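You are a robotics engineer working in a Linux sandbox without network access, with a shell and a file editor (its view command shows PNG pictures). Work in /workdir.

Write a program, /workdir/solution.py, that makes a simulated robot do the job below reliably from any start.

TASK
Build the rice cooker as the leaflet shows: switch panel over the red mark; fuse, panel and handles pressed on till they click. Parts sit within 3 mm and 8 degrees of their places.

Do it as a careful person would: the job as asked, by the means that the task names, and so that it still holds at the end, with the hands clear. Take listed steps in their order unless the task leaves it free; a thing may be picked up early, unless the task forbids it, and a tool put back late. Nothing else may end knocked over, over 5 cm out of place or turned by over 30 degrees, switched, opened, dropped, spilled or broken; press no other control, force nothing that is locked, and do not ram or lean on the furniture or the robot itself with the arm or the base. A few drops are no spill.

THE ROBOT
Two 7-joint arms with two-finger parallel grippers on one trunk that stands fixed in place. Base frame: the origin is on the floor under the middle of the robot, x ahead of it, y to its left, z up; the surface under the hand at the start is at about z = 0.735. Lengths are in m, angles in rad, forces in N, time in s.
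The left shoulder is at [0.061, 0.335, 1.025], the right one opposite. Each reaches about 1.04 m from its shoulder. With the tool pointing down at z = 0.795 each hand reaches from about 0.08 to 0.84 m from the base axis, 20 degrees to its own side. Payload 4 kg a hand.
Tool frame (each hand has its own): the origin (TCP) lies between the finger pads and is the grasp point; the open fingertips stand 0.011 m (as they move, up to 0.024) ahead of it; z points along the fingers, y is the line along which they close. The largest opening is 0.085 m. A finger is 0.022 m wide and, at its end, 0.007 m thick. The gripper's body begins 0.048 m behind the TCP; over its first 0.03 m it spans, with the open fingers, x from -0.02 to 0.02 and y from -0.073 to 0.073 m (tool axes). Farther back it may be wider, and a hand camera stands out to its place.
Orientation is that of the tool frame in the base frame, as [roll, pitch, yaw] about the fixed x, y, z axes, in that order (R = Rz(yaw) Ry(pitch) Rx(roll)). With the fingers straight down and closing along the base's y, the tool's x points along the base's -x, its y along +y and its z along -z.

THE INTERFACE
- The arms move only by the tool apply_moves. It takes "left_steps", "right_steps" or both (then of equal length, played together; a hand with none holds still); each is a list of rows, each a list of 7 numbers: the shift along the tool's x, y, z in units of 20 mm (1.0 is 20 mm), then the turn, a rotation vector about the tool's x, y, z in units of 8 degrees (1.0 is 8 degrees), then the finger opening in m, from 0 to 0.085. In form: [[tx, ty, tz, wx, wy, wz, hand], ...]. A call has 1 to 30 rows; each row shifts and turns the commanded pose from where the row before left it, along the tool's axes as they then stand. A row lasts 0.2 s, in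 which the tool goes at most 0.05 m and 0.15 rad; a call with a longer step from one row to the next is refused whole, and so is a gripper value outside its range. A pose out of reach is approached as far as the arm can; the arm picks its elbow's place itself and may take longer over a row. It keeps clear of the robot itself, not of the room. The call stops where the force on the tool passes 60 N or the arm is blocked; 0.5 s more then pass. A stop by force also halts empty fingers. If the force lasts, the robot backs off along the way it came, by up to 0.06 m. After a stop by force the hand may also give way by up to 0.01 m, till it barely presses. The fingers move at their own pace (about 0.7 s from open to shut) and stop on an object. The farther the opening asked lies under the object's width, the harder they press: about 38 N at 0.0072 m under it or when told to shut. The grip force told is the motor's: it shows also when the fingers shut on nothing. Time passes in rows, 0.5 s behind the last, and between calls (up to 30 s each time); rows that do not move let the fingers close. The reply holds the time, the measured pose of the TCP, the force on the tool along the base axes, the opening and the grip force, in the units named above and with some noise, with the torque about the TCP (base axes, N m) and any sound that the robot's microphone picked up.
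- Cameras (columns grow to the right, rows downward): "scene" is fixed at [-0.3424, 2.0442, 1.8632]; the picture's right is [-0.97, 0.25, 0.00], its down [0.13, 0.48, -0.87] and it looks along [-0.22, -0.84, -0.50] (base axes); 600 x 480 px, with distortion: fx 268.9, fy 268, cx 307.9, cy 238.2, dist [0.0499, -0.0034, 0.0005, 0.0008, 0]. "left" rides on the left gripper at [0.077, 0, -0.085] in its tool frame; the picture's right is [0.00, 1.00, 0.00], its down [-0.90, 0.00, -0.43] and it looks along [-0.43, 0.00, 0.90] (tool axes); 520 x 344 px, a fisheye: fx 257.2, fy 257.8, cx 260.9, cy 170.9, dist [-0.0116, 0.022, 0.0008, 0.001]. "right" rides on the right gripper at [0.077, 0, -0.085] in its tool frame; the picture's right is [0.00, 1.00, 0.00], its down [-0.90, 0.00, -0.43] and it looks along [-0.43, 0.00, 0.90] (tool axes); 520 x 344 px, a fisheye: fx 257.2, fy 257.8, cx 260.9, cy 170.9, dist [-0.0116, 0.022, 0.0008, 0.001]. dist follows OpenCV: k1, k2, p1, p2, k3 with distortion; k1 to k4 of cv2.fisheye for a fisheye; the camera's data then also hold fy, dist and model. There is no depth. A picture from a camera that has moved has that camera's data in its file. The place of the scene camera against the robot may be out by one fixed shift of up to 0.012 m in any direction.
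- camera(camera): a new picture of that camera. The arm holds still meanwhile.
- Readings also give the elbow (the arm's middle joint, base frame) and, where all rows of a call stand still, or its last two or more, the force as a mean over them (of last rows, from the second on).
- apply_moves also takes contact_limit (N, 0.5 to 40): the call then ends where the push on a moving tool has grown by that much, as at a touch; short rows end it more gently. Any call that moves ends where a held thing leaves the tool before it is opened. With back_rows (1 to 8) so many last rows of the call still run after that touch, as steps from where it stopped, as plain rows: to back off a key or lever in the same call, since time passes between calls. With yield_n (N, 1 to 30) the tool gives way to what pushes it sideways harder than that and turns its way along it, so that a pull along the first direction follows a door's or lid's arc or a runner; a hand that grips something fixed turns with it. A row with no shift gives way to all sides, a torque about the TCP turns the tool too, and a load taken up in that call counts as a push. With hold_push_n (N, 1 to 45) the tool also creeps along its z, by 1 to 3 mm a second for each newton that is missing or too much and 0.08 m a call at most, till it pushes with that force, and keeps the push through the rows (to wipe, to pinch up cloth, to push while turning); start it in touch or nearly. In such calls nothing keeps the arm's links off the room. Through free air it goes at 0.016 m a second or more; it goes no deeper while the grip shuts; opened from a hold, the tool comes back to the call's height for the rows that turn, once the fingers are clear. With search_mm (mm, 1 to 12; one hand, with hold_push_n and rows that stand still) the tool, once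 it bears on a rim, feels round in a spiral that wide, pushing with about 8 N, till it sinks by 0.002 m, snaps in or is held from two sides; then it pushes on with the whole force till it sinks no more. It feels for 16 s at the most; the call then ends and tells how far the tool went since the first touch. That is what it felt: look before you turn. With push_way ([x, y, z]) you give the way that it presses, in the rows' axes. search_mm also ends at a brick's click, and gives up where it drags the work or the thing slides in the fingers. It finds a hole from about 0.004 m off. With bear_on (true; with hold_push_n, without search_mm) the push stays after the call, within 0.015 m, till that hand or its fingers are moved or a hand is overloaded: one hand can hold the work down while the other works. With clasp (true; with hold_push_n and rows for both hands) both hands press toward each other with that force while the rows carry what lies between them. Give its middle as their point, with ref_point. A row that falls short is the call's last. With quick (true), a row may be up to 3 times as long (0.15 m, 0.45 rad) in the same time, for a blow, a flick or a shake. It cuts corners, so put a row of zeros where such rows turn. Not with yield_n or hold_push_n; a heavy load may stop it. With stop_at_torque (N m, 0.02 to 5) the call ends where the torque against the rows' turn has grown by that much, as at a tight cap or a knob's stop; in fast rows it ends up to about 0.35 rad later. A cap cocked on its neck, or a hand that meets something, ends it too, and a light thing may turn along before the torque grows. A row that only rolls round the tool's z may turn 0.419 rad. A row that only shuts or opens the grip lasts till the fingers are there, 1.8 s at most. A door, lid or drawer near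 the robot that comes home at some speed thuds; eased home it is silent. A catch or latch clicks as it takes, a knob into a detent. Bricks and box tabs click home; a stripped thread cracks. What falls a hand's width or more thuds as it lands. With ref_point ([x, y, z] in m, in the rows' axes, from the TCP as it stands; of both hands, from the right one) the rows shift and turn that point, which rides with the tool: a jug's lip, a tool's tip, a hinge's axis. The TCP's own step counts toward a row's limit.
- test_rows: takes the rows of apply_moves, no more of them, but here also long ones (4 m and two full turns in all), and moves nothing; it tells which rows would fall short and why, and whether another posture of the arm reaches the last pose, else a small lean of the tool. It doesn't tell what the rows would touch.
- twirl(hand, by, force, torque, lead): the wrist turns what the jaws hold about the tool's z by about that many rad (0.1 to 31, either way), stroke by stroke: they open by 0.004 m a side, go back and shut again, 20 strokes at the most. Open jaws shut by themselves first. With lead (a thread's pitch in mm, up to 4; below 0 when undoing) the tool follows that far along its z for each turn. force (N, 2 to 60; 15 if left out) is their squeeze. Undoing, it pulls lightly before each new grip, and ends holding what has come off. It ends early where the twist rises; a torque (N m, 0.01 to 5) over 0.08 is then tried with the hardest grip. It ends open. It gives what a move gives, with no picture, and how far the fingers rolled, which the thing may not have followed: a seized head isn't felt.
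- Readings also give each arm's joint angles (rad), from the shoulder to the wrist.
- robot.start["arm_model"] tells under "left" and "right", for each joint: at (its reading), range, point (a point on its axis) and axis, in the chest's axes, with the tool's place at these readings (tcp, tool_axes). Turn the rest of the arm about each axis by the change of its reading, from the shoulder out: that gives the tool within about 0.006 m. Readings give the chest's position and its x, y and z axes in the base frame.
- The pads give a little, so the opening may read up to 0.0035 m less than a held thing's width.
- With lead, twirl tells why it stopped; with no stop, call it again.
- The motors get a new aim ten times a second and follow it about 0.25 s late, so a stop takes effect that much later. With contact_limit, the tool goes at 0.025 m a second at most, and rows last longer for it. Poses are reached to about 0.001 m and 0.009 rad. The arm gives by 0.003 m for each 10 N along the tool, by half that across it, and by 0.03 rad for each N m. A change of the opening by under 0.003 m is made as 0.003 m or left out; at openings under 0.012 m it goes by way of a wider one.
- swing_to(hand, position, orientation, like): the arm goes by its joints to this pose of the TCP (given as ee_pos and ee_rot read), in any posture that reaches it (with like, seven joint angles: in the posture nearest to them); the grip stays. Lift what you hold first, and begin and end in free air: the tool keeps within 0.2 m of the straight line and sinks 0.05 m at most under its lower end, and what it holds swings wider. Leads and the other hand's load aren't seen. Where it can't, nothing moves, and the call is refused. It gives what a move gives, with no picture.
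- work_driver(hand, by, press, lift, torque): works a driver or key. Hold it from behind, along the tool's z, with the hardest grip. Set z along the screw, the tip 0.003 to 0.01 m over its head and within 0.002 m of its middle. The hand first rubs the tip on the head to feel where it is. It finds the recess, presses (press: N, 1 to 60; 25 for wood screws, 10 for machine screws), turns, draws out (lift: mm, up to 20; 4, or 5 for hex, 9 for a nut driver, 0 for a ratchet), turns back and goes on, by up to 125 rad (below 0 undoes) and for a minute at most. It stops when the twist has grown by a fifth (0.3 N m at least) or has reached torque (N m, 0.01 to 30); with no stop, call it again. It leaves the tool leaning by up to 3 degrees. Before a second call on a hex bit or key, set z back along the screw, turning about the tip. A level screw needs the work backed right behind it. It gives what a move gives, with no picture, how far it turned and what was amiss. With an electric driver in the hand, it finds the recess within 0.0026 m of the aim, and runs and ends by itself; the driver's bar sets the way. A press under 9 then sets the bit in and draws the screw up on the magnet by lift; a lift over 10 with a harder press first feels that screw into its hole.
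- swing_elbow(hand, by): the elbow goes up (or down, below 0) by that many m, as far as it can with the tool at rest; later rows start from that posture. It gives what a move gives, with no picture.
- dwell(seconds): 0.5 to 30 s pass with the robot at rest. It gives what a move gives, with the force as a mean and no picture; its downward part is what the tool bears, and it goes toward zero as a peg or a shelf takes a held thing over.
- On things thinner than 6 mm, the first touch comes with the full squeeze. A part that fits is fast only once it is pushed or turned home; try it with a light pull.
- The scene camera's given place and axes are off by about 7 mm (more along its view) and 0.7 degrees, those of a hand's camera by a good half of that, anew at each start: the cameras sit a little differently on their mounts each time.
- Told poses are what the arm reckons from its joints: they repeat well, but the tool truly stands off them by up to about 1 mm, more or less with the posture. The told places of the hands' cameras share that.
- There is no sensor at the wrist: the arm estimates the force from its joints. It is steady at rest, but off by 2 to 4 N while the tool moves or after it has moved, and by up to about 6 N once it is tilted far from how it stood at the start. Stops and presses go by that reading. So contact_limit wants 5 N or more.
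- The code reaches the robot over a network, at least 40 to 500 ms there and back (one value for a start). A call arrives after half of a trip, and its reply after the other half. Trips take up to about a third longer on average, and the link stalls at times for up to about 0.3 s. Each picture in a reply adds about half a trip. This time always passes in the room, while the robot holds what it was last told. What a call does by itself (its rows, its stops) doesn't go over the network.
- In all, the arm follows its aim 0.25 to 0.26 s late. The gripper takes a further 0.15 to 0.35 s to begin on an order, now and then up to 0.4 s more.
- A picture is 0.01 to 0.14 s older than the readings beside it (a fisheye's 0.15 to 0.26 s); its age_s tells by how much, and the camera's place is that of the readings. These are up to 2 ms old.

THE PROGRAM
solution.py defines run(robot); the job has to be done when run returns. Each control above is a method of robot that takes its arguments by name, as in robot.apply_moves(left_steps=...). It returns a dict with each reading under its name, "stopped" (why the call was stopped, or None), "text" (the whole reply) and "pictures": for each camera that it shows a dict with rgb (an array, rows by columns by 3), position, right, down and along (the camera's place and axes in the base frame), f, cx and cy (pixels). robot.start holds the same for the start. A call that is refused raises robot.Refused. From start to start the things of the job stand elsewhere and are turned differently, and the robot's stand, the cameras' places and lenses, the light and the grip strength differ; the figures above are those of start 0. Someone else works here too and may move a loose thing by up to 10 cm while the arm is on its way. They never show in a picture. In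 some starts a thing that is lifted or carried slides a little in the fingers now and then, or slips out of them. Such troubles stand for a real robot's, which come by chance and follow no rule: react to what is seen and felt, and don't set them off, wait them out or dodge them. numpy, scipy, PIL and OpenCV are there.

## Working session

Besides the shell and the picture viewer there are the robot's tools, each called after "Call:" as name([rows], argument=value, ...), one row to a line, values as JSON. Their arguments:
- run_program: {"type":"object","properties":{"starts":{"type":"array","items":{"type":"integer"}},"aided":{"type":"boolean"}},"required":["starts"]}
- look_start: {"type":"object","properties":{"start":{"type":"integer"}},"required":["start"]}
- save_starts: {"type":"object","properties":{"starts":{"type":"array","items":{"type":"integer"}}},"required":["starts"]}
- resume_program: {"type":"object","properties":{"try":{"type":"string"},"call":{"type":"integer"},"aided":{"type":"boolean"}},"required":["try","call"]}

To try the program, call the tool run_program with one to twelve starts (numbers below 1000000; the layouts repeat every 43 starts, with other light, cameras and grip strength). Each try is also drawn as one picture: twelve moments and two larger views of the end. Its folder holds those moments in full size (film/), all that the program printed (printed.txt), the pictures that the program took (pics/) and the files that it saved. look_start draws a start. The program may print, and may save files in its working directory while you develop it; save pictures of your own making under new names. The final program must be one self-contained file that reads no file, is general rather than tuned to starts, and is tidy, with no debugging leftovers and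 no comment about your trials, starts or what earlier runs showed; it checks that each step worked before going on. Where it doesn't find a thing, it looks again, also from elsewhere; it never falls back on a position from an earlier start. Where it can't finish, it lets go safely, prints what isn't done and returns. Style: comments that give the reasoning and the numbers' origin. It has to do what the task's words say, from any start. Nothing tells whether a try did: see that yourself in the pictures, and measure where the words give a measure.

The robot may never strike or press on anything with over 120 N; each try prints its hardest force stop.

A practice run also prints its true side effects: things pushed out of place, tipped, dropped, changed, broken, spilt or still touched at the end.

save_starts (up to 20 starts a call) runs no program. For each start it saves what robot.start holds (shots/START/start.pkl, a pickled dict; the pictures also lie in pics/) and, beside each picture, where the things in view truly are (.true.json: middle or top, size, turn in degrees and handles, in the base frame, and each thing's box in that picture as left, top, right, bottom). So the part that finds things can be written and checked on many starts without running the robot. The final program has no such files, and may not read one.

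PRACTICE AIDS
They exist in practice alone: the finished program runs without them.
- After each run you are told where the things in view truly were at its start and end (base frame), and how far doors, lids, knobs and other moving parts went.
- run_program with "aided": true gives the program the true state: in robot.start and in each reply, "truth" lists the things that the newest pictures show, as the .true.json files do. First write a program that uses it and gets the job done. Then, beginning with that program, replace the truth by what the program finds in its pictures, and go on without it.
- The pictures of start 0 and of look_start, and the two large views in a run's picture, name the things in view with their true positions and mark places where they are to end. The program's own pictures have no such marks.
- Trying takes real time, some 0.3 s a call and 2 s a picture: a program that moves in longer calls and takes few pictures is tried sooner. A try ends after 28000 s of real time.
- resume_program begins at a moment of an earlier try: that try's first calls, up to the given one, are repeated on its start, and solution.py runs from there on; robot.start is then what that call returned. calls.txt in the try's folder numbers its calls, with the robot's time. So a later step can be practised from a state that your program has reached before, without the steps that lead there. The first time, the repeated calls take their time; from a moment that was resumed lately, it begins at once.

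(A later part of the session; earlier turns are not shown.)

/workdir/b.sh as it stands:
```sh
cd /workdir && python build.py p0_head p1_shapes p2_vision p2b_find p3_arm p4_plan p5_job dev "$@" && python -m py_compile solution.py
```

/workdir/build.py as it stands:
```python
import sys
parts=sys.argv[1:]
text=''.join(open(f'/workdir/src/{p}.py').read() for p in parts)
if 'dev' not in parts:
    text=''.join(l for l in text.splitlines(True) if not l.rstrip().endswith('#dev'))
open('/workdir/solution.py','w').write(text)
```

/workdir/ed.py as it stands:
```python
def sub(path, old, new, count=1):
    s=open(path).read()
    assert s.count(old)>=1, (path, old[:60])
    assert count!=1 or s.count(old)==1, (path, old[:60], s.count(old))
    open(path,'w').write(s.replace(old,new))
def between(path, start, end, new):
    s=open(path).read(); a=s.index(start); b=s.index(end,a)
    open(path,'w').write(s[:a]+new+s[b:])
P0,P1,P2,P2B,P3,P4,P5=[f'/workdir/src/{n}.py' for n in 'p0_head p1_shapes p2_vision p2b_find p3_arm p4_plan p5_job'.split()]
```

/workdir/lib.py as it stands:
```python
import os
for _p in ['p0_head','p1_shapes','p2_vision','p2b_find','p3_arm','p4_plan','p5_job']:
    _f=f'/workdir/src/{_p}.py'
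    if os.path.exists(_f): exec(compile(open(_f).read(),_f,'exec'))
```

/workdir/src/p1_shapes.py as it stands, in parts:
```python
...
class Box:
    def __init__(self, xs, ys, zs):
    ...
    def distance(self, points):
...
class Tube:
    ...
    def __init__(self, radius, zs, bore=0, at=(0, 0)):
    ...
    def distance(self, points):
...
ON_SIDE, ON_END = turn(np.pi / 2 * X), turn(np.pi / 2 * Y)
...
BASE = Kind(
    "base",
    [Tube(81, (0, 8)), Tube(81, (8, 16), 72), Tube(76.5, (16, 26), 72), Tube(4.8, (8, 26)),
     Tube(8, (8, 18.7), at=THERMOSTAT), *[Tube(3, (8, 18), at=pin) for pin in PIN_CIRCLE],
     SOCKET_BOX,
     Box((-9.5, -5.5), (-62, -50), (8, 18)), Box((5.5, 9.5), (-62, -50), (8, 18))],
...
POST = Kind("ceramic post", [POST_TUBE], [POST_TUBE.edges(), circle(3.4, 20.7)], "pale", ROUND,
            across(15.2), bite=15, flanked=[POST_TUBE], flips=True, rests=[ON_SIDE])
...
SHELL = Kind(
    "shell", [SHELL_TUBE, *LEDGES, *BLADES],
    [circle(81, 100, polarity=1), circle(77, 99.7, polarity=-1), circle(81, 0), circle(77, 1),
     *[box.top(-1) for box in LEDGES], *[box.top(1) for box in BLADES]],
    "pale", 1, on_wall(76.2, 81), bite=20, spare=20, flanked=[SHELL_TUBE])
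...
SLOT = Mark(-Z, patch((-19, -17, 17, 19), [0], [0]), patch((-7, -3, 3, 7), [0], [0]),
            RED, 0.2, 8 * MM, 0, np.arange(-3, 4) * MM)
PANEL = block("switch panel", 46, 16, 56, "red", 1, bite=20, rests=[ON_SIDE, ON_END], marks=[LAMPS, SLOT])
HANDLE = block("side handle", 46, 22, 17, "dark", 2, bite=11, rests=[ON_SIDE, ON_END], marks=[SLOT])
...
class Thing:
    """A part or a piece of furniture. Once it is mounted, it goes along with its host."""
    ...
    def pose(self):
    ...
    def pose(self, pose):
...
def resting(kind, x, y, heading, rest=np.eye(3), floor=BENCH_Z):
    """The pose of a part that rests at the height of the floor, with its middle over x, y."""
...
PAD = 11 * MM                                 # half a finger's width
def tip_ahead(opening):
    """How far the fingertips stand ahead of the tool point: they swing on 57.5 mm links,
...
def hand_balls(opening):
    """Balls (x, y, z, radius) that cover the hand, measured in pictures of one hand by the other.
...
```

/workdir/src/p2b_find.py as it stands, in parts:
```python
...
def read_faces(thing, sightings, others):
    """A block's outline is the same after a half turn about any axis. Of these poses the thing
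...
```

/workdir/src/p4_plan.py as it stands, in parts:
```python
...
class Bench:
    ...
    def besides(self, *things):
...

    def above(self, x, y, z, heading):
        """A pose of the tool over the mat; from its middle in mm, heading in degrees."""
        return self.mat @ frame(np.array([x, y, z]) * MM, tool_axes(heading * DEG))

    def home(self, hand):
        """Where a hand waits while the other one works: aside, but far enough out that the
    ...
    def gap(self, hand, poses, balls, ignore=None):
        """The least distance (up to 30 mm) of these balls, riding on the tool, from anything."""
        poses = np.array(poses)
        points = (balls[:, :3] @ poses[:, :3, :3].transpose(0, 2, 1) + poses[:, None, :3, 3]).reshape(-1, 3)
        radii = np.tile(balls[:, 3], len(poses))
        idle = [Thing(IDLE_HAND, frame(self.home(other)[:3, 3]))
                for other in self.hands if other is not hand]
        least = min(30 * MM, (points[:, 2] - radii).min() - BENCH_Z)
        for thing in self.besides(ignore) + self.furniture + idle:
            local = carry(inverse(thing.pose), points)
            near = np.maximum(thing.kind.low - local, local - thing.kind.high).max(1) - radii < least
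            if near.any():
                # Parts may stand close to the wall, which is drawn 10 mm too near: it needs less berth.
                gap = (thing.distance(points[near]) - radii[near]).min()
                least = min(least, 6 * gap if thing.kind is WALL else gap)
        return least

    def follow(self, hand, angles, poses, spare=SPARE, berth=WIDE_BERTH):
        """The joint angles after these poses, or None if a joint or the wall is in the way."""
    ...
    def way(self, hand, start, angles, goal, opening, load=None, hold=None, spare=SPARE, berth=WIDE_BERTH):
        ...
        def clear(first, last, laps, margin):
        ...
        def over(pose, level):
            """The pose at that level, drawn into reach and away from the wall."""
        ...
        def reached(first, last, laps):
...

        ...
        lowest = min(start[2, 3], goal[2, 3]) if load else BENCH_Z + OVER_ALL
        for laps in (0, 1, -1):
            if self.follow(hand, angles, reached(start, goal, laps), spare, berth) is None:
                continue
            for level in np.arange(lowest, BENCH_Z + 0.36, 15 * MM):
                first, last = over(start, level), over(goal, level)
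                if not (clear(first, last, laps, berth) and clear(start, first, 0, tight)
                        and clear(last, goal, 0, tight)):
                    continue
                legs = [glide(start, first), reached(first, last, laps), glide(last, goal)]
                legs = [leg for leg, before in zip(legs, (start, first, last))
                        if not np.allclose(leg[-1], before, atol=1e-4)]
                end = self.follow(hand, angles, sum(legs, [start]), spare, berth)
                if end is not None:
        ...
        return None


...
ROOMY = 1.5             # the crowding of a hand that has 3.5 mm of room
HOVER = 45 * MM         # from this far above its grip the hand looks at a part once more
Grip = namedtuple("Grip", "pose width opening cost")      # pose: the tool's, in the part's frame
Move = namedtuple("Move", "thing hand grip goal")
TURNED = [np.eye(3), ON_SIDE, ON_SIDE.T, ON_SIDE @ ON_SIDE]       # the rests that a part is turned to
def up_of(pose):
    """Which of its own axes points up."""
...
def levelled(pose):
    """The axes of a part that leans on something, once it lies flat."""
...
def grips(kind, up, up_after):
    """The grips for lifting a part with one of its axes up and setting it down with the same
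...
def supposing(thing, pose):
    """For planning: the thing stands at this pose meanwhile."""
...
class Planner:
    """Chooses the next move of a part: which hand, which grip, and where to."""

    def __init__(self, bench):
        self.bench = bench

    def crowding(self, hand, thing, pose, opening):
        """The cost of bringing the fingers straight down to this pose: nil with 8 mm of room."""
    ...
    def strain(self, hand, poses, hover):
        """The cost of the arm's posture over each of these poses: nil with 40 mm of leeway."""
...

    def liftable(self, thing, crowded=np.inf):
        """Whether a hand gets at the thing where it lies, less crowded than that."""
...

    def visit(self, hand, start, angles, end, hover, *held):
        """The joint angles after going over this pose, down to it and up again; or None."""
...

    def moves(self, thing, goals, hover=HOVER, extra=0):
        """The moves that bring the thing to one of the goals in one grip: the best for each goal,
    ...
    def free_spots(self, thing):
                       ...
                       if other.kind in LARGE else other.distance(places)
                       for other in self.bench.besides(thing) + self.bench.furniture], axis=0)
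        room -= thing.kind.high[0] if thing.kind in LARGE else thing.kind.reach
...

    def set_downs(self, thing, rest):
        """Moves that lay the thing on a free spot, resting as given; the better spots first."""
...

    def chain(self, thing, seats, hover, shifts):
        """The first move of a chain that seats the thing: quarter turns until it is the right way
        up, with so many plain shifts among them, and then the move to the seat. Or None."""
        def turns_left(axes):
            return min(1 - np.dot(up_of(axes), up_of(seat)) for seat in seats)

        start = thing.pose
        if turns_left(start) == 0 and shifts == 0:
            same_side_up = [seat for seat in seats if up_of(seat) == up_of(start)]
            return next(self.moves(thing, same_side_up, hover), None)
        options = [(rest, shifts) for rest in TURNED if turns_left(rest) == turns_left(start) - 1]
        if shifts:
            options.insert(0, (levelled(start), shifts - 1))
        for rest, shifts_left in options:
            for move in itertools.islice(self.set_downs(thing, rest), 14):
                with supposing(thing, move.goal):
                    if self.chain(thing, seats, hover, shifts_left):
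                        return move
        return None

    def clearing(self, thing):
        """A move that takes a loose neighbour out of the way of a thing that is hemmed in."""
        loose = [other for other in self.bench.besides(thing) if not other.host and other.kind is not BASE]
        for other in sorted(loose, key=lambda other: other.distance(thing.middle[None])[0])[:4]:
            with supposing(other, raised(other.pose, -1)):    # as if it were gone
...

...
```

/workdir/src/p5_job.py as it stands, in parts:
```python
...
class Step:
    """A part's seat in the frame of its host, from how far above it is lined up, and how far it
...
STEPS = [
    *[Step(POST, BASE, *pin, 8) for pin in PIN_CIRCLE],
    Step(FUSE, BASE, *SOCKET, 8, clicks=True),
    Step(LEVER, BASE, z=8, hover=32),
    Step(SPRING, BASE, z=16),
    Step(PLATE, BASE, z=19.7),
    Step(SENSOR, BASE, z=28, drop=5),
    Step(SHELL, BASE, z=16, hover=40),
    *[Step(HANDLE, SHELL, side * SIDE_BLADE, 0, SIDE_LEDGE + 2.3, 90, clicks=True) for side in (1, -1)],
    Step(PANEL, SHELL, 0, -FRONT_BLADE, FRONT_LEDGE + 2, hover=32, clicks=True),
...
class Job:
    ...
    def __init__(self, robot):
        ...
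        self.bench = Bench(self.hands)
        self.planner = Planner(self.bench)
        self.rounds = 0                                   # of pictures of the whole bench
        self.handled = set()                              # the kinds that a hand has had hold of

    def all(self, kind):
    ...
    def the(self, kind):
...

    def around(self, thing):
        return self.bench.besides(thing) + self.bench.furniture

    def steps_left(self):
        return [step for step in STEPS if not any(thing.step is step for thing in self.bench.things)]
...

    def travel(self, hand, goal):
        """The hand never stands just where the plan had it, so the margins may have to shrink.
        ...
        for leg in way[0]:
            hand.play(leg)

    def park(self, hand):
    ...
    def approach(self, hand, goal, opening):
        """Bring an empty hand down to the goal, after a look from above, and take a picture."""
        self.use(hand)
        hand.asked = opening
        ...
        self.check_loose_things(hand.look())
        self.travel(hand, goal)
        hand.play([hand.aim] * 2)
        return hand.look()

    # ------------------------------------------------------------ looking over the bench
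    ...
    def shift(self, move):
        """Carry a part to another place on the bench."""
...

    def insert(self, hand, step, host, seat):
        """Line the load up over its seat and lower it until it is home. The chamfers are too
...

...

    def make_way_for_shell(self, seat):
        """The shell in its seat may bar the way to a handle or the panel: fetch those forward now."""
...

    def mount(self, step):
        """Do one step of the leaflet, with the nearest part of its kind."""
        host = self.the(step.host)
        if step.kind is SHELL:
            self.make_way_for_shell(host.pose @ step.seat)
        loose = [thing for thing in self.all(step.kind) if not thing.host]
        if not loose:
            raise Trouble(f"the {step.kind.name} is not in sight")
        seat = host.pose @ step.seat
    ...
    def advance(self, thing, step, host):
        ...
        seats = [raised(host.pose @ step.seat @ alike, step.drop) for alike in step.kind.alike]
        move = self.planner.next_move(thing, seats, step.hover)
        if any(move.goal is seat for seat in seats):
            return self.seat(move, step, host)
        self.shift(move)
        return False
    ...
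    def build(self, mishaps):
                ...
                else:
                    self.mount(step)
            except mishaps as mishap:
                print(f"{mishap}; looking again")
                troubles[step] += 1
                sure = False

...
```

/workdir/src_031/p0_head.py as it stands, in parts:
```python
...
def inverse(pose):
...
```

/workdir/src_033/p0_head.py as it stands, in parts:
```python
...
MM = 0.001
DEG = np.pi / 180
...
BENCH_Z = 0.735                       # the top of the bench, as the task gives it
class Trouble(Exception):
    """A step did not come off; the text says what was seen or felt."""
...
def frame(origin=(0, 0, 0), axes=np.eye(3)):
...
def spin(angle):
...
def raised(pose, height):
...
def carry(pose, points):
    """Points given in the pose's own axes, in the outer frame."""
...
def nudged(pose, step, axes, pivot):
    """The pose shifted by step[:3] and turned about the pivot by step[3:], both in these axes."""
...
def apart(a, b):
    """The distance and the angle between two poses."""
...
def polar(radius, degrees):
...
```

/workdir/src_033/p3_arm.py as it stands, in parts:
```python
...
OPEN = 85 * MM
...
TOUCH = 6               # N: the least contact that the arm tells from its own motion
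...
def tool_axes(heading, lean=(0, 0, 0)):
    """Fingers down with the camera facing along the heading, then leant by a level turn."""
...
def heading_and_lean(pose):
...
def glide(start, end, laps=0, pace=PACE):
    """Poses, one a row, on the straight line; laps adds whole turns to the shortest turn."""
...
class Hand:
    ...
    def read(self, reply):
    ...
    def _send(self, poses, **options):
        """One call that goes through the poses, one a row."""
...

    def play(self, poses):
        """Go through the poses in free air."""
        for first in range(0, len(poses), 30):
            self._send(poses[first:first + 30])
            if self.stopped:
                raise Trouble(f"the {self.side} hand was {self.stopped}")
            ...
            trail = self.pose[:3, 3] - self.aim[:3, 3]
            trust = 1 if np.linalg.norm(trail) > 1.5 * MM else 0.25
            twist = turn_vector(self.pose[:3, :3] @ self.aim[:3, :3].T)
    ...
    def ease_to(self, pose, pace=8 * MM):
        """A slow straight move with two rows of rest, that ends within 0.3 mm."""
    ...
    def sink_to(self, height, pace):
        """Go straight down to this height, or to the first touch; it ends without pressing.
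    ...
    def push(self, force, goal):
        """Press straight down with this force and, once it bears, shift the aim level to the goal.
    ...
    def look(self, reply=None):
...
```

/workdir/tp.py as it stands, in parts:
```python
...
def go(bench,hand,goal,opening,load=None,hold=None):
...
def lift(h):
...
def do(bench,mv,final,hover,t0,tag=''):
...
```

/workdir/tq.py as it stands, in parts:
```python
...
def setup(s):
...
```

```bash
cd /workdir; cat > e21.py <<'E'
from ed import *
sub(P1,"RED, 0.2, 8 * MM, 0,","RED, 0.24, 8 * MM, 0,")
# --- gentle descents
sub(P3,'''    def play(self, poses):
        """Go through the poses in free air."""
        for first in range(0, len(poses), 30):
            self._send(poses[first:first + 30])
''','''    def play(self, poses, feeling=False):
        """Go through the poses in free air; feeling, it goes slowly and stops at a light touch."""
        for first in range(0, len(poses), 30):
            self._send(poses[first:first + 30], **{"contact_limit": 2 * TOUCH} if feeling else {})
''')
sub(P3,"trust = 1 if np.linalg.norm(trail) > 1.5 * MM else 0.25","trust = 1 if feeling or np.linalg.norm(trail) > 1.5 * MM else 0.25")
sub(P5,"    def travel(self, hand, goal):","    def travel(self, hand, goal, feeling=False):")
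sub(P5,"            hand.play(leg)\n","            hand.play(leg, feeling)\n")
sub(P5,'''        """Bring an empty hand down to the goal, after a look from above, and take a picture."""''',
'''        """Bring an empty hand down to the goal, after a look from above, and take a picture.
        It feels its way down, since someone may have put something there unseen."""''')
sub(P5,'''        self.travel(hand, goal)
        hand.play([hand.aim] * 2)
        return hand.look()
''','''        self.travel(hand, goal, feeling=True)
        hand.ease_to(goal)
        return hand.look()
''')
# --- bench
sub(P4,'''    def above(self, x, y, z, heading):''','''    def loose(self, thing):
        """The other parts that are not built in."""
        return [other for other in self.besides(thing) if not other.host and other.kind is not BASE]

    @contextmanager
    def without(self, things):
        """For planning: these things are gone meanwhile."""
        before, self.things = self.things, self.besides(*things)
        try:
            yield
        finally:
            self.things = before

    def above(self, x, y, z, heading):''')
sub(P4,'''        for laps in (0, 1, -1):
            if self.follow(hand, angles, reached(start, goal, laps), spare, berth) is None:
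                continue
            for level in np.arange(lowest, BENCH_Z + 0.36, 15 * MM):
                first, last = over(start, level), over(goal, level)
                if not (clear(first, last, laps, berth) and clear(start, first, 0, tight)
                        and clear(last, goal, 0, tight)):
                    continue
                legs = [glide(start, first), reached(first, last, laps), glide(last, goal)]
                legs = [leg for leg, before in zip(legs, (start, first, last))
                        if not np.allclose(leg[-1], before, atol=1e-4)]
''','''        # From under one of the shell's ledges, the way leads aside before it leads up.
        exits = [frame((*polar(30 * MM, bearing), 0)) @ start for bearing in range(0, 360, 30)]
        roofed = load and not clear(start, raised(start, 60 * MM), 0, tight)
        out = max(exits, key=lambda pose: self.gap(hand, [pose], balls, load)) if roofed else start
        if not clear(start, out, 0, tight):
            return None
        for laps in (0, 1, -1):
            if self.follow(hand, angles, reached(start, goal, laps), spare, berth) is None:
                continue
            for level in np.arange(lowest, BENCH_Z + 0.36, 15 * MM):
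                first, last = over(out, level), over(goal, level)
                if not (clear(first, last, laps, berth) and clear(out, first, 0, tight)
                        and clear(last, goal, 0, tight)):
                    continue
                legs = [glide(start, out), glide(out, first), reached(first, last, laps), glide(last, goal)]
                legs = [leg for leg, before in zip(legs, (start, out, first, last))
                        if not np.allclose(leg[-1], before, atol=1e-4)]
''')
between(P4,"    def liftable(self, thing, crowded=np.inf):","    def visit(",'''    def within_reach(self, thing, pose, spare, crowded=np.inf):
        """Whether a hand gets at the thing at this pose, less crowded than that, with the fingers
        so much wider apart than the thing."""
        return any(self.strain(hand, pose @ grip.pose, HOVER) < np.inf
                   and self.crowding(hand, thing, pose @ grip.pose, min(grip.width + spare, OPEN)) < crowded
                   for grip in grips(thing.kind, up_of(pose), up_of(pose)) for hand in self.bench.hands)

    def liftable(self, thing, crowded=np.inf):
        return self.within_reach(thing, thing.pose, thing.kind.spare, crowded)

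    def placeable(self, thing, seat):
        """Whether a hand gets at the seat, and no loose part lies under it or right beside it."""
        footprint = carry(seat, thing.kind.skin) * (1, 1, 0) + (BENCH_Z + 7 * MM) * Z
        return (all(other.distance(footprint).min() > 12 * MM for other in self.bench.loose(thing))
                and self.within_reach(thing, seat, thing.kind.release))

''')
between(P4,"    def chain(self, thing, seats, hover, shifts):","\0" if False else "    def clearing(",'''    def chain(self, thing, seats, hover, shifts):
        """The first move of a chain that seats the thing: quarter turns until it is the right way
        up, with so many plain shifts among them, and then the move to the seat. Or None."""
        def turns_left(axes):
            return min(1 - np.dot(up_of(axes), up_of(seat)) for seat in seats)

        start = thing.pose
        self.patience -= 1
        if turns_left(start) == 0 and shifts == 0:
            same_side_up = [seat for seat in seats if up_of(seat) == up_of(start)]
            return next(self.moves(thing, same_side_up, hover), None)
        options = [(rest, shifts) for rest in TURNED if turns_left(rest) == turns_left(start) - 1]
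        if shifts:
            options.insert(0, (levelled(start), shifts - 1))
        for rest, shifts_left in options:
            for move in itertools.islice(self.set_downs(thing, rest), 14):
                if self.patience <= 0:
                    return None
                with supposing(thing, move.goal):
                    if self.chain(thing, seats, hover, shifts_left):
                        return move
        return None

''')
s=open(P4).read()
s=s[:s.index("    def clearing(")]+'''    def clearing(self, thing, has_room):
        """A move that takes a loose part away, so that the thing comes to have room; or None."""
        def has_room_without(others):
            with self.bench.without(others):
                return has_room()

        hindrances = self.bench.loose(thing)
        if not has_room_without(hindrances):
            return None
        for other in list(hindrances):
            rest = [hindrance for hindrance in hindrances if hindrance is not other]
            hindrances = rest if has_room_without(rest) else hindrances
        for other in hindrances:
            for move in itertools.islice(self.set_downs(other, levelled(other.pose)), 40):
                with supposing(other, move.goal):
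                    if has_room_without([hindrance for hindrance in hindrances if hindrance is not other]):
                        return move
        return None

    def next_move(self, thing, seats, hover):
        """Room is made first: at the seat, and where the thing lies."""
        for has_room in (lambda: self.placeable(thing, seats[0]), lambda: self.liftable(thing)):
            if not has_room():
                return self.clearing(thing, has_room)
        for shifts in range(3):
            self.patience = PATIENCE
            move = self.chain(thing, seats, hover, shifts)
            if move:
                return move
        return self.clearing(thing, lambda: self.liftable(thing, ROOMY))
'''
open(P4,'w').write(s)
sub(P4,'''    def __init__(self, bench):
        self.bench = bench
''','''    def __init__(self, bench):
        self.bench, self.patience = bench, PATIENCE
''')
sub(P4,'''Grip = namedtuple("Grip",''','''PATIENCE = 100          # links of a chain of moves that are tried; each takes up to a second or so
Grip = namedtuple("Grip",''')
sub(P5,'''        move = self.planner.next_move(thing, seats, step.hover)
''','''        move = self.planner.next_move(thing, seats, step.hover)
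        if move is None:
            raise Trouble(f"no grip brings the {thing.kind.name} to its seat")
''')
between(P5,"    def make_way_for_shell(","    def mount(",'''    def turn_base(self):
        """With the red mark on the far side, the panel's seat is out of reach. The base is then
        lifted by its middle pin and turned, by as little as will do."""
        def handy(pose):
            # The base may yet slide by some millimetres while the parts go in.
            with supposing(shell, frame(8 * MM * X) @ pose @ SHELL_STEP.seat):
                return all(self.planner.within_reach(Thing(step.kind, shell.pose), shell.pose @ step.seat,
                                                     step.kind.release)
                           for step in STEPS if step.host is SHELL and step.clicks)

        base, shell = self.the(BASE), self.the(SHELL)
        poses = (base.pose @ spin(angle * DEG) for angle in sorted(range(-160, 181, 20), key=abs))
        with self.bench.without(self.bench.besides(shell)):
            goal = next(filter(handy, poses), base.pose)
        move = apart(goal, base.pose)[1] > DEG and next(self.planner.moves(base, [goal]), None)
        if move:
            self.shift(move)

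    def make_way_for_shell(self, seat):
        """The shell in its seat may bar the way to a handle or the panel: fetch those forward now."""
        for thing in self.all(HANDLE) + self.all(PANEL):
            self.read_faces(thing)
            for _ in range(3):
                with supposing(self.the(SHELL), seat):
                    if self.planner.liftable(thing, ROOMY):
                        break
                move = (next(self.planner.set_downs(thing, levelled(thing.pose)), None)
                        or self.planner.clearing(thing, lambda: self.planner.liftable(thing)))
                if move:
                    self.shift(move)

''')
sub(P5,'''        host = self.the(step.host)
        if step.kind is SHELL:
            self.make_way_for_shell(host.pose @ step.seat)
''','''        host = self.the(step.host)
        if step.kind is POST:
            self.turn_base()
        if step.kind is SHELL:
            self.make_way_for_shell(host.pose @ step.seat)
''')
sub(P5,'''    Step(SHELL, BASE, z=16, hover=40),
''','''    SHELL_STEP := Step(SHELL, BASE, z=16, hover=40),
''')
sub(P5,'''                else:
                    self.mount(step)
''','''                else:
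                    self.mount(step)
                    # The shell overhangs the base and hides what it comes down on.
                    sure = SHELL_STEP not in self.steps_left()[:1]
''')
E
python e21.py; sh b.sh; cat > tr.py <<'E'
"""plan-only run of the real Job logic with perfect senses"""
from tq import *
import io,contextlib
def simulate(job,verbose=False,upto=None,after=None):
    b=job.bench;pl=job.planner;hands=job.hands;count=[0];log=[]
    for h in hands: lift(h);go(b,h,b.home(h),OPEN)
    def fake(mv,final,hover):
        count[0]+=1
        if not final: log.append(mv.thing.kind.name.split()[-1])
        do(b,mv,final,hover,time.time())
    job.shift=lambda mv: fake(mv,False,HOVER)
    job.read_faces=lambda t:None
    job.centre=lambda *a:0
    def seat(mv,step,host):
        fake(mv,True,step.hover);mv.thing.pose=raised(mv.goal,-step.drop);return True
    job.seat=seat
    for h in hands: h.lift_elbow=(lambda h:lambda *a:lift(h))(h)
    while job.steps_left():
        st=job.steps_left()[0]
        if upto is st: break
        try: job.mount(st)
        except Trouble as e: log.append('FAIL '+str(e));break
    return count[0],log
import lib
for n in('snapshot','tell'): setattr(lib,n,lambda *a:None)
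if __name__=='__main__':
    for s in map(int,sys.argv[1:]):
        job=setup(s);t=time.time()
        print('==',s,len(job.bench.things),simulate(job),round(time.time()-t),flush=True)
E
nproc; V=1 python tr.py 20
```

```text
2
  base           down right w10 [643. -86. 748.] h97 l0 -> [643. -86. 735.] h57 l0 gap 13.2 13.0 plan 0.0s
  ceramic post   SEAT left  w15 [ 524. -109.  746.] h-85 l0 -> [615. -55. 743.] h-78 l0 gap 7.5 7.0 plan 0.0s
  ceramic post   SEAT right w15 [ 633. -253.  746.] h90 l0 -> [ 630. -126.  743.] h87 l0 gap 7.5 7.2 plan 0.0s
  ceramic post   SEAT right w15 [769.   7. 746.] h39 l21 -> [684. -77. 743.] h57 l21 gap 7.5 7.2 plan 0.0s
  thermal fuse   down left  w26 [774. -48. 741.] h-160 l50 -> [515.  30. 735.] h-90 l40 gap 2.2 1.9 plan 0.0s
  thermal fuse   SEAT right w12 [515.  30. 743.] h180 l0 -> [657. -44. 743.] h-138 l0 gap 8.4 2.1 plan 0.0s
  switch arm     SEAT right w9 [ 485. -238.  739.] h-108 l0 -> [643. -86. 743.] h132 l0 gap 2.2 2.0 plan 0.0s
  sensor spring  SEAT right w16 [454. -49. 741.] h127 l0 -> [643. -86. 751.] h132 l0 gap 3.6 3.3 plan 0.0s
  heating plate  SEAT right w52 [406. 179. 744.] h127 l0 -> [643. -86. 755.] h117 l0 gap 11.7 2.9 plan 0.0s
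  pot sensor     SEAT left  w25 [ 355. -172.  743.] h-51 l7 -> [643. -86. 768.] h-48 l7 gap 8.0 1.7 plan 0.0s
  shell          SEAT left  w5 [676. 163. 785.] h-28 l0 -> [643. -86. 751.] h102 l0 gap 30.0 30.0 plan 0.0s
  side handle    SEAT right w46 [ 467. -137.  743.] h72 l14 -> [714. -22. 821.] h-138 l14 gap 8.2 7.2 plan 0.0s
  side handle    SEAT right w46 [370.  27. 743.] h-81 l0 -> [ 572. -150.  821.] h-138 l0 gap 8.3 11.7 plan 0.0s
  switch panel   down right w46 [ 558. -227.  743.] h92 l35 -> [355. -10. 735.] h120 l55 gap 3.4 30.0 plan 0.0s
  switch panel   SEAT right w46 [355. -10. 763.] h120 l7 -> [ 704. -154.  759.] h132 l7 gap 30.0 6.0 plan 0.0s
  inner pot      SEAT right w8 [ 707. -374.  780.] h-135 l25 -> [643. -86. 780.] h-138 l25 gap 30.0 2.4 plan 0.0s
  lid            SEAT right w30 [ 504. -371.  756.] h-143 l0 -> [643. -86. 856.] h-138 l0 gap 30.0 30.0 plan 0.0s
== 20 15 (17, ['base', 'fuse', 'panel']) 6
```

```bash
cd /workdir; cat > ts.py <<'E'
"""Monte Carlo: a loose thing is moved into a tight spot, then the rest is planned"""
from tr import *
def plan_gap(t,others):
    flat=lambda th:carry(th.pose,th.kind.skin)[:,:2]
    from scipy.spatial import cKDTree
    p=flat(t);g=9
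    for o in others:
        if o.host and o.kind not in(SHELL,HANDLE,PANEL): continue
        d=cKDTree(flat(o)).query(p)[0].min()
        if np.linalg.norm((o.middle-t.middle)[:2])<max(o.kind.high[0],t.kind.high[0]): d=-1
        g=min(g,d)
    return g
def case(seed):
    rng=np.random.default_rng(seed)
    s=int(rng.choice([i for i in range(20)]));job=setup(s);b=job.bench
    if len(b.things)<15: return None
    k=int(rng.integers(0,len(STEPS)))
    for st in STEPS[:k]:
        host=job.the(st.host);t=next(t for t in job.all(st.kind) if not t.host);t.host=host;t.step=st;t.pose=host.pose@st.seat
    loose=b.loose(None)
    mine=[t for t in loose if t.kind is STEPS[k].kind]
    t=mine[0] if rng.random()<.6 else loose[rng.integers(len(loose))]
    start=t.pose
    for _ in range(200):
        a,d=rng.uniform(0,6.28),rng.uniform(.04,.1)
        t.pose=nudged(start,np.r_[d*np.cos(a),d*np.sin(a),0,0,0,rng.uniform(-.5,.5)],np.eye(3),carry(start,t.kind.middle))
        pts=carry(t.pose,t.kind.skin);loc=carry(inverse(b.mat),pts)
        g=min(plan_gap(t,b.besides(t)),min(f.distance(pts).min() for f in b.furniture))
        if .012<g<.03 and loc[:,0].min()>-.36 and loc[:,0].max()<.2 and loc[:,1].min()>-.37: break
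    else: return None
    t0=time.time();where=np.round(carry(inverse(b.mat),t.middle)[:2]/MM)
    last=max(i for i,st in enumerate(STEPS) if st.kind is t.kind)
    with contextlib.redirect_stdout(io.StringIO()) as f:
        r=simulate(job,upto=STEPS[max(last,k)+1] if max(last,k)+1<len(STEPS) else None)
    bad=[l for l in f.getvalue().splitlines() if 'NO WAY' in l]
    return seed,s,k,t.kind.name,where,round(g/MM),r,round(time.time()-t0),len(bad)
if __name__=='__main__':
    n=0
    for seed in range(int(sys.argv[1]),int(sys.argv[2])):
        r=case(seed)
        if r:
            n+=1
            if any('FAIL' in x for x in r[6][1]) or r[7]>25 or r[8]: print(r,flush=True)
    print('cases',n)
E
export OMP_NUM_THREADS=1 OPENBLAS_NUM_THREADS=1; (python tr.py 0 1 2 3 4 5 6 7 8 9 10 11 12 13 14 15 16 17 18 19 > o1 2>&1; timeout 400 python ts.py 1000 1200 > o3 2>&1) & timeout 540 python ts.py 0 200 > o2 2>&1; wait; cat o1 o2 o3
```

```text
== 0 15 (18, ['fuse', 'fuse', 'panel', 'panel']) 6
== 1 14 (3, ['FAIL the thermal fuse is not in sight']) 0
== 2 14 (2, ['FAIL the ceramic post is not in sight']) 1
== 3 15 (16, ['fuse', 'fuse']) 5
== 4 14 (7, ['fuse', 'fuse', 'FAIL the sensor spring is not in sight']) 1
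== 5 15 (17, ['fuse', 'panel', 'panel']) 8
== 6 15 (18, ['fuse', 'fuse', 'panel', 'panel']) 7
== 7 15 (17, ['fuse', 'panel', 'panel']) 7
== 8 15 (17, ['fuse', 'panel', 'panel']) 7
== 9 15 (18, ['fuse', 'handle', 'panel', 'panel']) 8
== 10 14 (2, ['FAIL the ceramic post is not in sight']) 0
== 11 15 (20, ['fuse', 'fuse', 'arm', 'handle', 'panel', 'panel']) 9
== 12 13 (2, ['FAIL the ceramic post is not in sight']) 0
== 13 14 (3, ['FAIL the thermal fuse is not in sight']) 0
== 14 15 (18, ['fuse', 'fuse', 'panel', 'panel']) 8
== 15 15 (17, ['fuse', 'panel', 'panel']) 8
== 16 15 (17, ['fuse', 'fuse', 'panel']) 7
== 17 15 (17, ['fuse', 'panel', 'panel']) 6
== 18 15 (19, ['fuse', 'fuse', 'handle', 'panel', 'panel']) 6
== 19 15 (18, ['fuse', 'fuse', 'panel', 'panel']) 6
(120, 6, 11, 'switch panel', array([  -6., -167.]), 17, (4, ['pot', 'panel', 'panel']), 6, 1)
(124, 17, 10, 'switch panel', array([106.,  77.]), 23, (1, ['FAIL no grip brings the switch panel to its seat']), 0, 0)
(146, 17, 11, 'switch panel', array([118.,  68.]), 24, (0, ['FAIL no grip brings the switch panel to its seat']), 0, 0)
(159, 17, 11, 'switch panel', array([104.,  72.]), 13, (0, ['FAIL no grip brings the switch panel to its seat']), 0, 0)
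(163, 8, 11, 'switch panel', array([135., -28.]), 13, (0, ['FAIL no grip brings the switch panel to its seat']), 0, 0)
(166, 18, 10, 'side handle', array([ -98., -102.]), 19, (0, ['FAIL no grip brings the side handle to its seat']), 3, 0)
(198, 8, 11, 'switch panel', array([128., -57.]), 15, (0, ['FAIL no grip brings the switch panel to its seat']), 0, 0)
cases 141
(1031, 17, 9, 'lid', array([-153., -205.]), 14, (2, ['FAIL no grip brings the switch panel to its seat']), 1, 0)
(1055, 9, 11, 'switch panel', array([130.,  12.]), 13, (0, ['FAIL no grip brings the switch panel to its seat']), 0, 0)
(1075, 17, 11, 'switch panel', array([125., -52.]), 19, (0, ['FAIL no grip brings the switch panel to its seat']), 0, 0)
(1119, 17, 10, 'switch panel', array([107.,  55.]), 12, (1, ['FAIL no grip brings the switch panel to its seat']), 0, 0)
(1123, 5, 5, 'sensor spring', array([150., 154.]), 20, (0, ['FAIL no grip brings the sensor spring to its seat']), 0, 0)
(1157, 6, 10, 'inner pot', array([  25., -251.]), 12, (6, ['pot', 'panel', 'panel']), 8, 2)
(1176, 9, 11, 'switch panel', array([121.,  52.]), 20, (0, ['FAIL no grip brings the switch panel to its seat']), 1, 0)
cases 144
```

```bash
cd /workdir; for d in runs/02[4-9]_start* runs/03*_start*; do [ -f $d/dev.txt ] && awk -v d=${d#runs/} '/SEAT|down/{last=$3" "$4" "$5} /shell SEAT/{sh=1} /is not where it was/{n=$0; sub(/ is not.*/,"",n); if(!(n in seen)){seen[n]=1; printf "%s|%s|%s; ", substr(d,10), n, (sh?"AFTER":"")} }' $d/dev.txt; done; echo; ls -d runs/02[4-9]_start* runs/03*_start* | wc -l
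```

```text
102|the ceramic post|; 86|the pot sensor|; 89|the heating plate|AFTER; 92|the switch panel|; 101|the switch arm|; 96|the sensor spring|; 129|the ceramic post|; 130|the ceramic post|; 133|the thermal fuse|; 136|the heating plate|; 139|the ceramic post|; 89|the ceramic post|; 141|the shell|AFTER; 173|the ceramic post|; 174|the thermal fuse|; 175|the base|; 179|the ceramic post|; 180|the shell|AFTER; 175|the lid|AFTER; 184|the sensor spring|; 187|the lid|AFTER; 189|the thermal fuse|; 190|the ceramic post|; 21|the ceramic post|; 24|the switch arm|; 25|the side handle|; 27|the switch panel|; 28|the shell|AFTER; 
75
```

```bash
cd /workdir; cat > tt.py <<'E'
"""Monte Carlo: a handle or the panel has fallen right beside the built shell"""
from tr import *
def case(seed):
    rng=np.random.default_rng(seed)
    s=int(rng.choice([0,3,5,6,7,8,9,11,14,15,16,17,18,19]));job=setup(s);b=job.bench
    k=int(rng.integers(9,12))
    for st in STEPS[:k]:
        host=job.the(st.host);t=next(t for t in job.all(st.kind) if not t.host);t.host=host;t.step=st;t.pose=host.pose@st.seat
    t=next(t for t in b.loose(None) if t.kind is STEPS[k].kind);shell=job.the(SHELL)
    seat=shell.pose@STEPS[k].seat;a0=np.arctan2(*(seat-shell.pose)[1::-1,3])
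    a=a0+rng.uniform(-.9,.9);hd=rng.uniform(0,6.28)
    rest=[np.eye(3),ON_SIDE,ON_SIDE.T,ON_SIDE@ON_SIDE][rng.integers(4)] if t.kind is HANDLE else [ON_SIDE,ON_SIDE.T][rng.integers(2)]
    want=rng.uniform(0,.015)
    for r in np.arange(.09,.2,.001):
        t.pose=resting(t.kind,*(shell.pose[:2,3]+r*np.array([np.cos(a),np.sin(a)])),hd,rest)
        pts=carry(t.pose,t.kind.skin)
        if min(o.distance(pts).min() for o in b.things if o.host or o.kind is BASE)>want: break
    if min(o.distance(pts).min() for o in b.loose(t)+b.furniture)<.002: return None
    t0=time.time();where=np.round((t.middle-shell.middle)[:2]/MM)
    with contextlib.redirect_stdout(io.StringIO()) as f:
        try: job.mount;r=simulate(job,upto=STEPS[12])
        except Exception as e: raise
    bad=[l for l in f.getvalue().splitlines() if 'NO WAY' in l]
    return seed,s,k,t.kind.name,where,round(want/MM),round((hd-a)/DEG%180),r,round(time.time()-t0),len(bad)
if __name__=='__main__':
    n=0
    for seed in range(int(sys.argv[1]),int(sys.argv[2])):
        r=case(seed)
        if r:
            n+=1
            if any('FAIL' in x for x in r[7][1]) or r[8]>25 or r[9]: print(r,flush=True)
    print('cases',n)
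E
export OMP_NUM_THREADS=1 OPENBLAS_NUM_THREADS=1; timeout 540 python tt.py 0 40 > o1 2>&1 & timeout 540 python tt.py 100 140 > o2 2>&1; wait; cat o1 o2 | sed 's/array//; s/no grip brings the//'
```

```text
(0, 17, 10, 'side handle', ([ 45., 107.]), 12, 127, (0, ['FAIL  side handle to its seat']), 0, 0)
(5, 15, 11, 'switch panel', ([-96., -62.]), 1, 153, (0, ['FAIL  switch panel to its seat']), 0, 0)
(11, 3, 9, 'side handle', ([ -11., -104.]), 2, 133, (0, ['FAIL  side handle to its seat']), 0, 0)
(20, 18, 9, 'side handle', ([  -4., -111.]), 6, 136, (0, ['FAIL  side handle to its seat']), 0, 0)
(22, 16, 10, 'side handle', ([87., 70.]), 7, 173, (0, ['FAIL  side handle to its seat']), 0, 0)
(24, 8, 9, 'side handle', ([  -9., -110.]), 8, 122, (0, ['FAIL  side handle to its seat']), 0, 0)
(26, 18, 10, 'side handle', ([ 50., 105.]), 12, 140, (0, ['FAIL  side handle to its seat']), 0, 0)
(29, 19, 9, 'side handle', ([-105.,  -12.]), 2, 0, (0, ['FAIL  side handle to its seat']), 0, 0)
cases 34
(112, 5, 9, 'side handle', ([ 63., -88.]), 1, 162, (0, ['FAIL  side handle to its seat']), 1, 0)
(116, 6, 9, 'side handle', ([ 72., -89.]), 8, 36, (2, ['panel', 'FAIL  side handle to its seat']), 5, 0)
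(121, 6, 10, 'side handle', ([ 41., 107.]), 9, 47, (0, ['FAIL  side handle to its seat']), 0, 0)
(126, 7, 9, 'side handle', ([ 71., -70.]), 2, 68, (0, ['FAIL  side handle to its seat']), 2, 0)
(127, 11, 9, 'side handle', ([-63., -87.]), 5, 54, (0, ['FAIL  side handle to its seat']), 0, 0)
(130, 16, 10, 'side handle', ([91., 45.]), 11, 84, (0, ['FAIL  side handle to its seat']), 0, 0)
(131, 9, 10, 'side handle', ([-17.,  92.]), 1, 91, (0, ['FAIL  side handle to its seat']), 0, 0)
(132, 17, 9, 'side handle', ([  63., -100.]), 13, 146, (4, ['handle', 'handle', 'FAIL  switch panel to its seat']), 2, 0)
(135, 9, 10, 'side handle', ([37., 89.]), 3, 77, (0, ['FAIL  side handle to its seat']), 0, 0)
(138, 15, 10, 'side handle', ([-53.,  90.]), 13, 81, (0, ['FAIL  side handle to its seat']), 1, 0)
cases 39
```

```bash
cd /workdir; cat > e22.py <<'E'
from ed import *
sub(P4,'''    def next_move(self, thing, seats, hover):''','''    def push(self, thing):
        """How shut fingers can push a hemmed-in part to where it is easily lifted: a hand and its
        poses along the bench; or None. The fingers' broad sides and the least lean come first."""
        points, middle = carry(thing.pose, thing.kind.skin), thing.middle
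        leans = [0 * X] + [np.r_[polar(lean * DEG, toward), 0]
                           for lean in (15, 30, 42) for toward in range(0, 360, 45)]
        for length, bearing in itertools.product((50 * MM, 80 * MM, 110 * MM), range(0, 360, 20)):
            way = np.r_[polar(1, bearing), 0]
            track = np.vstack([points + share * length * way for share in np.arange(1, 11) / 10])
            if min(other.distance(track).min() for other in self.bench.around(thing)) < 0:
                continue
            with supposing(thing, frame(length * way) @ thing.pose):
                if not self.liftable(thing, ROOMY):
                    continue
            behind = middle - (((middle - points) @ way).max() + PAD + 4 * MM) * way
            for lean, twist, hand in itertools.product(leans, (90, -90, 0, 180), self.bench.hands):
                axes = tool_axes((bearing + twist) * DEG, lean)
                tip = np.r_[behind[:2], BENCH_Z + 3 * MM + PAD * np.sin(np.linalg.norm(lean))]
                first = frame(tip - tip_ahead(0) * axes[:, 2], axes)
                poses = [first] + glide(first, frame((length + 8 * MM) * way) @ first, pace=10 * MM)
                if (self.strain(hand, np.array(poses), HOVER).max() < np.inf
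                        and self.crowding(hand, None, first, 0) < np.inf
                        and all(self.crowding(hand, thing, pose, 0) < np.inf for pose in poses)
                        and self.visit(hand, hand.aim, hand.angles, first, HOVER, 0) is not None):
                    return hand, poses
        return None

    def next_move(self, thing, seats, hover):''')
sub(P4,'''    def loose(self, thing):''','''    def around(self, thing):
        return self.besides(thing) + self.furniture

    def loose(self, thing):''')
sub(P4,"for other in self.bench.besides(thing) + self.bench.furniture], axis=0)","for other in self.bench.around(thing)], axis=0)")
sub(P4,"for thing in self.besides(ignore) + self.furniture + idle:","for thing in self.around(ignore) + idle:")
sub(P5,'''    def around(self, thing):
        return self.bench.besides(thing) + self.bench.furniture

''','')
sub(P5,'''        self.planner = Planner(self.bench)
''','''        self.planner, self.around = Planner(self.bench), self.bench.around
''')
sub(P5,'''    def insert(self, hand, step, host, seat):''','''    def push_clear(self, thing):
        """Push a part that no grip gets at into the open. It turns on the way, so it has to be
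        looked for afterwards."""
        hand, poses = self.planner.push(thing) or (None, None)
        if hand:
            print("  push clear", hand.side, np.round(poses[0][:3, 3] / MM), np.round(poses[-1][:3, 3] / MM), np.round(heading_and_lean(poses[0])[1] / DEG))  #dev
            self.approach(hand, raised(poses[0], HOVER), 0)
            hand.sink_to(poses[0][2, 3], 3 * MM)
            if not hand.stopped:
                hand.play(poses, feeling=True)

    def insert(self, hand, step, host, seat):''')
sub(P5,'''            raise Trouble(f"no grip brings the {thing.kind.name} to its seat")
''','''            self.push_clear(thing)
            raise Trouble(f"no grip could bring the {thing.kind.name} to its seat")
''')
sub('tr.py','''    job.seat=seat
''','''    job.seat=seat
    def push_clear(t):
        p=pl.push(t)
        if p:
            log.append('push');t.pose=frame((p[1][-1]-p[1][0])[:3,3]*.9)@t.pose
            raise Pushed
    job.push_clear=push_clear
''')
sub('tr.py','''        except Trouble as e:''','''        except Pushed:
            if log.count('push')>3: log.append('FAIL pushes');break
        except Trouble as e:''')
sub('tr.py','def simulate','class Pushed(Exception): pass\ndef simulate')
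E
python e22.py; sh b.sh; export OMP_NUM_THREADS=1 OPENBLAS_NUM_THREADS=1; timeout 540 python tt.py 0 40 > o1 2>&1 & timeout 540 python tt.py 100 140 > o2 2>&1; wait; cat o1 o2 | sed 's/array//; s/no grip could bring the//'
```

```text
(0, 17, 10, 'side handle', ([ 45., 107.]), 12, 127, (1, ['push', 'FAIL  switch panel to its seat']), 2, 0)
(11, 3, 9, 'side handle', ([ -11., -104.]), 2, 133, (0, ['FAIL  side handle to its seat']), 1, 0)
(20, 18, 9, 'side handle', ([  -4., -111.]), 6, 136, (0, ['FAIL  side handle to its seat']), 5, 0)
(29, 19, 9, 'side handle', ([-105.,  -12.]), 2, 0, (0, ['FAIL  side handle to its seat']), 5, 0)
cases 34
(112, 5, 9, 'side handle', ([ 63., -88.]), 1, 162, (0, ['FAIL  side handle to its seat']), 4, 0)
(130, 16, 10, 'side handle', ([91., 45.]), 11, 84, (0, ['FAIL  side handle to its seat']), 3, 0)
(131, 9, 10, 'side handle', ([-17.,  92.]), 1, 91, (0, ['FAIL  side handle to its seat']), 5, 0)
(132, 17, 9, 'side handle', ([  63., -100.]), 13, 146, (4, ['handle', 'handle', 'FAIL  switch panel to its seat']), 3, 0)
(135, 9, 10, 'side handle', ([37., 89.]), 3, 77, (0, ['FAIL  side handle to its seat']), 5, 0)
cases 39
```

```bash
cd /workdir; cat > t87.py <<'E'
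import tt
from tt import *
from collections import Counter
def push(self,thing):
    points, middle = carry(thing.pose, thing.kind.skin), thing.middle
    leans = [0 * X] + [np.r_[polar(lean * DEG, toward), 0] for lean in (15, 30, 42) for toward in range(0, 360, 45)]
    out=[]
    for length, bearing in itertools.product((50 * MM,80*MM), range(0, 360, 20)):
        way = np.r_[polar(1, bearing), 0]
        track = np.vstack([points + share * length * way for share in np.arange(1, 11) / 10])
        if min(other.distance(track).min() for other in self.bench.around(thing)) < 0: continue
        with supposing(thing, frame(length * way) @ thing.pose):
            if not self.liftable(thing, ROOMY): out.append((bearing,'nolift'));continue
        behind = middle - (((middle - points) @ way).max() + PAD + 4 * MM) * way
        C=Counter()
        for lean, twist, hand in itertools.product(leans, (90, -90, 0, 180), self.bench.hands):
            axes = tool_axes((bearing + twist) * DEG, lean)
            tip = np.r_[behind[:2], BENCH_Z + 3 * MM + PAD * np.sin(np.linalg.norm(lean))]
            first = frame(tip - tip_ahead(0) * axes[:, 2], axes)
            poses = [first] + glide(first, frame((length + 8 * MM) * way) @ first, pace=10 * MM)
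            if self.strain(hand, np.array(poses), HOVER).max() == np.inf: continue
            if self.bench.gap(hand,[first],hand_balls(0))<.0005: continue
            if self.crowding(hand, None, first, 0)==np.inf: C['desc']+=1
            elif not all(self.bench.gap(hand,[pose],hand_balls(0),thing)>.0005 for pose in poses): C['path']+=1
            elif not all(self.crowding(hand, thing, pose, 0) < np.inf for pose in poses): C['up']+=1
            else: C['visit']+=1
        out.append((bearing,dict(C)))
    print(out,file=sys.stderr)
Planner.push=push
for s in map(int,sys.argv[1:]): print(case(s))
E
python t87.py 131 20 11 29 2>&1 | sed 's/: /:/g' | cut -c1-700
```

```text
[(20, 'nolift'), (40, {}), (60, {}), (80, {}), (100, {}), (120, {}), (140, {}), (160, {}), (180, {'desc':6}), (20, {'desc':2, 'up':8, 'path':14}), (40, {}), (60, {}), (80, {}), (100, {}), (120, {}), (140, {}), (160, {}), (180, {'desc':6})]
[(0, {'path':9, 'up':6, 'desc':1}), (20, {'path':18, 'up':6}), (180, {'up':3, 'desc':1, 'path':1}), (200, {'desc':2, 'path':1}), (220, {}), (240, {}), (260, {}), (280, {}), (300, {}), (320, {'up':4, 'desc':2, 'path':2}), (340, {'desc':2, 'path':4, 'up':3, 'visit':2}), (0, {'path':14, 'desc':1, 'up':1}), (20, {'path':23, 'up':1}), (180, {'up':3, 'desc':1, 'path':1}), (200, {'desc':2, 'path':1}), (280, {}), (300, {}), (320, {'path':5, 'desc':2, 'up':1}), (340, 'nolift')]
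[(280, {}), (300, {}), (280, {}), (300, {})]
[(100, {'desc':14, 'path':6, 'up':2}), (120, {'desc':10, 'path':1, 'up':4}), (140, {}), (160, {}), (180, {}), (200, {}), (220, {}), (240, {'desc':4}), (260, {'up':4, 'path':6, 'desc':10}), (280, {'desc':16, 'up':6, 'path':4}), (100, {'desc':14, 'path':6, 'up':2}), (120, {'desc':10, 'path':1, 'up':4}), (140, {}), (160, {}), (180, {}), (200, {}), (220, {}), (240, {'desc':4}), (260, {'up':4, 'path':6, 'desc':10}), (280, {'desc':16, 'path':5, 'up':5})]
(131, 9, 10, 'side handle', array([-17.,  92.]), 1, 91, (0, ['FAIL no grip could bring the side handle to its seat']), 3, 0)
(20, 18, 9, 'side handle', array([  -4., -111.]), 6, 136, (0, ['FAIL no grip could bring the side handle to its seat']), 4, 0)
(11, 3, 9, 'side handle', array([ -11., -104.]), 2, 133, (0, ['FAIL no grip could bring the side handle to its seat']), 1, 0)
(29, 19, 9, 'side handle', array([-105.,  -12.]), 2, 0, (0, ['FAIL no grip could bring the side handle to its seat']), 4, 0)
```

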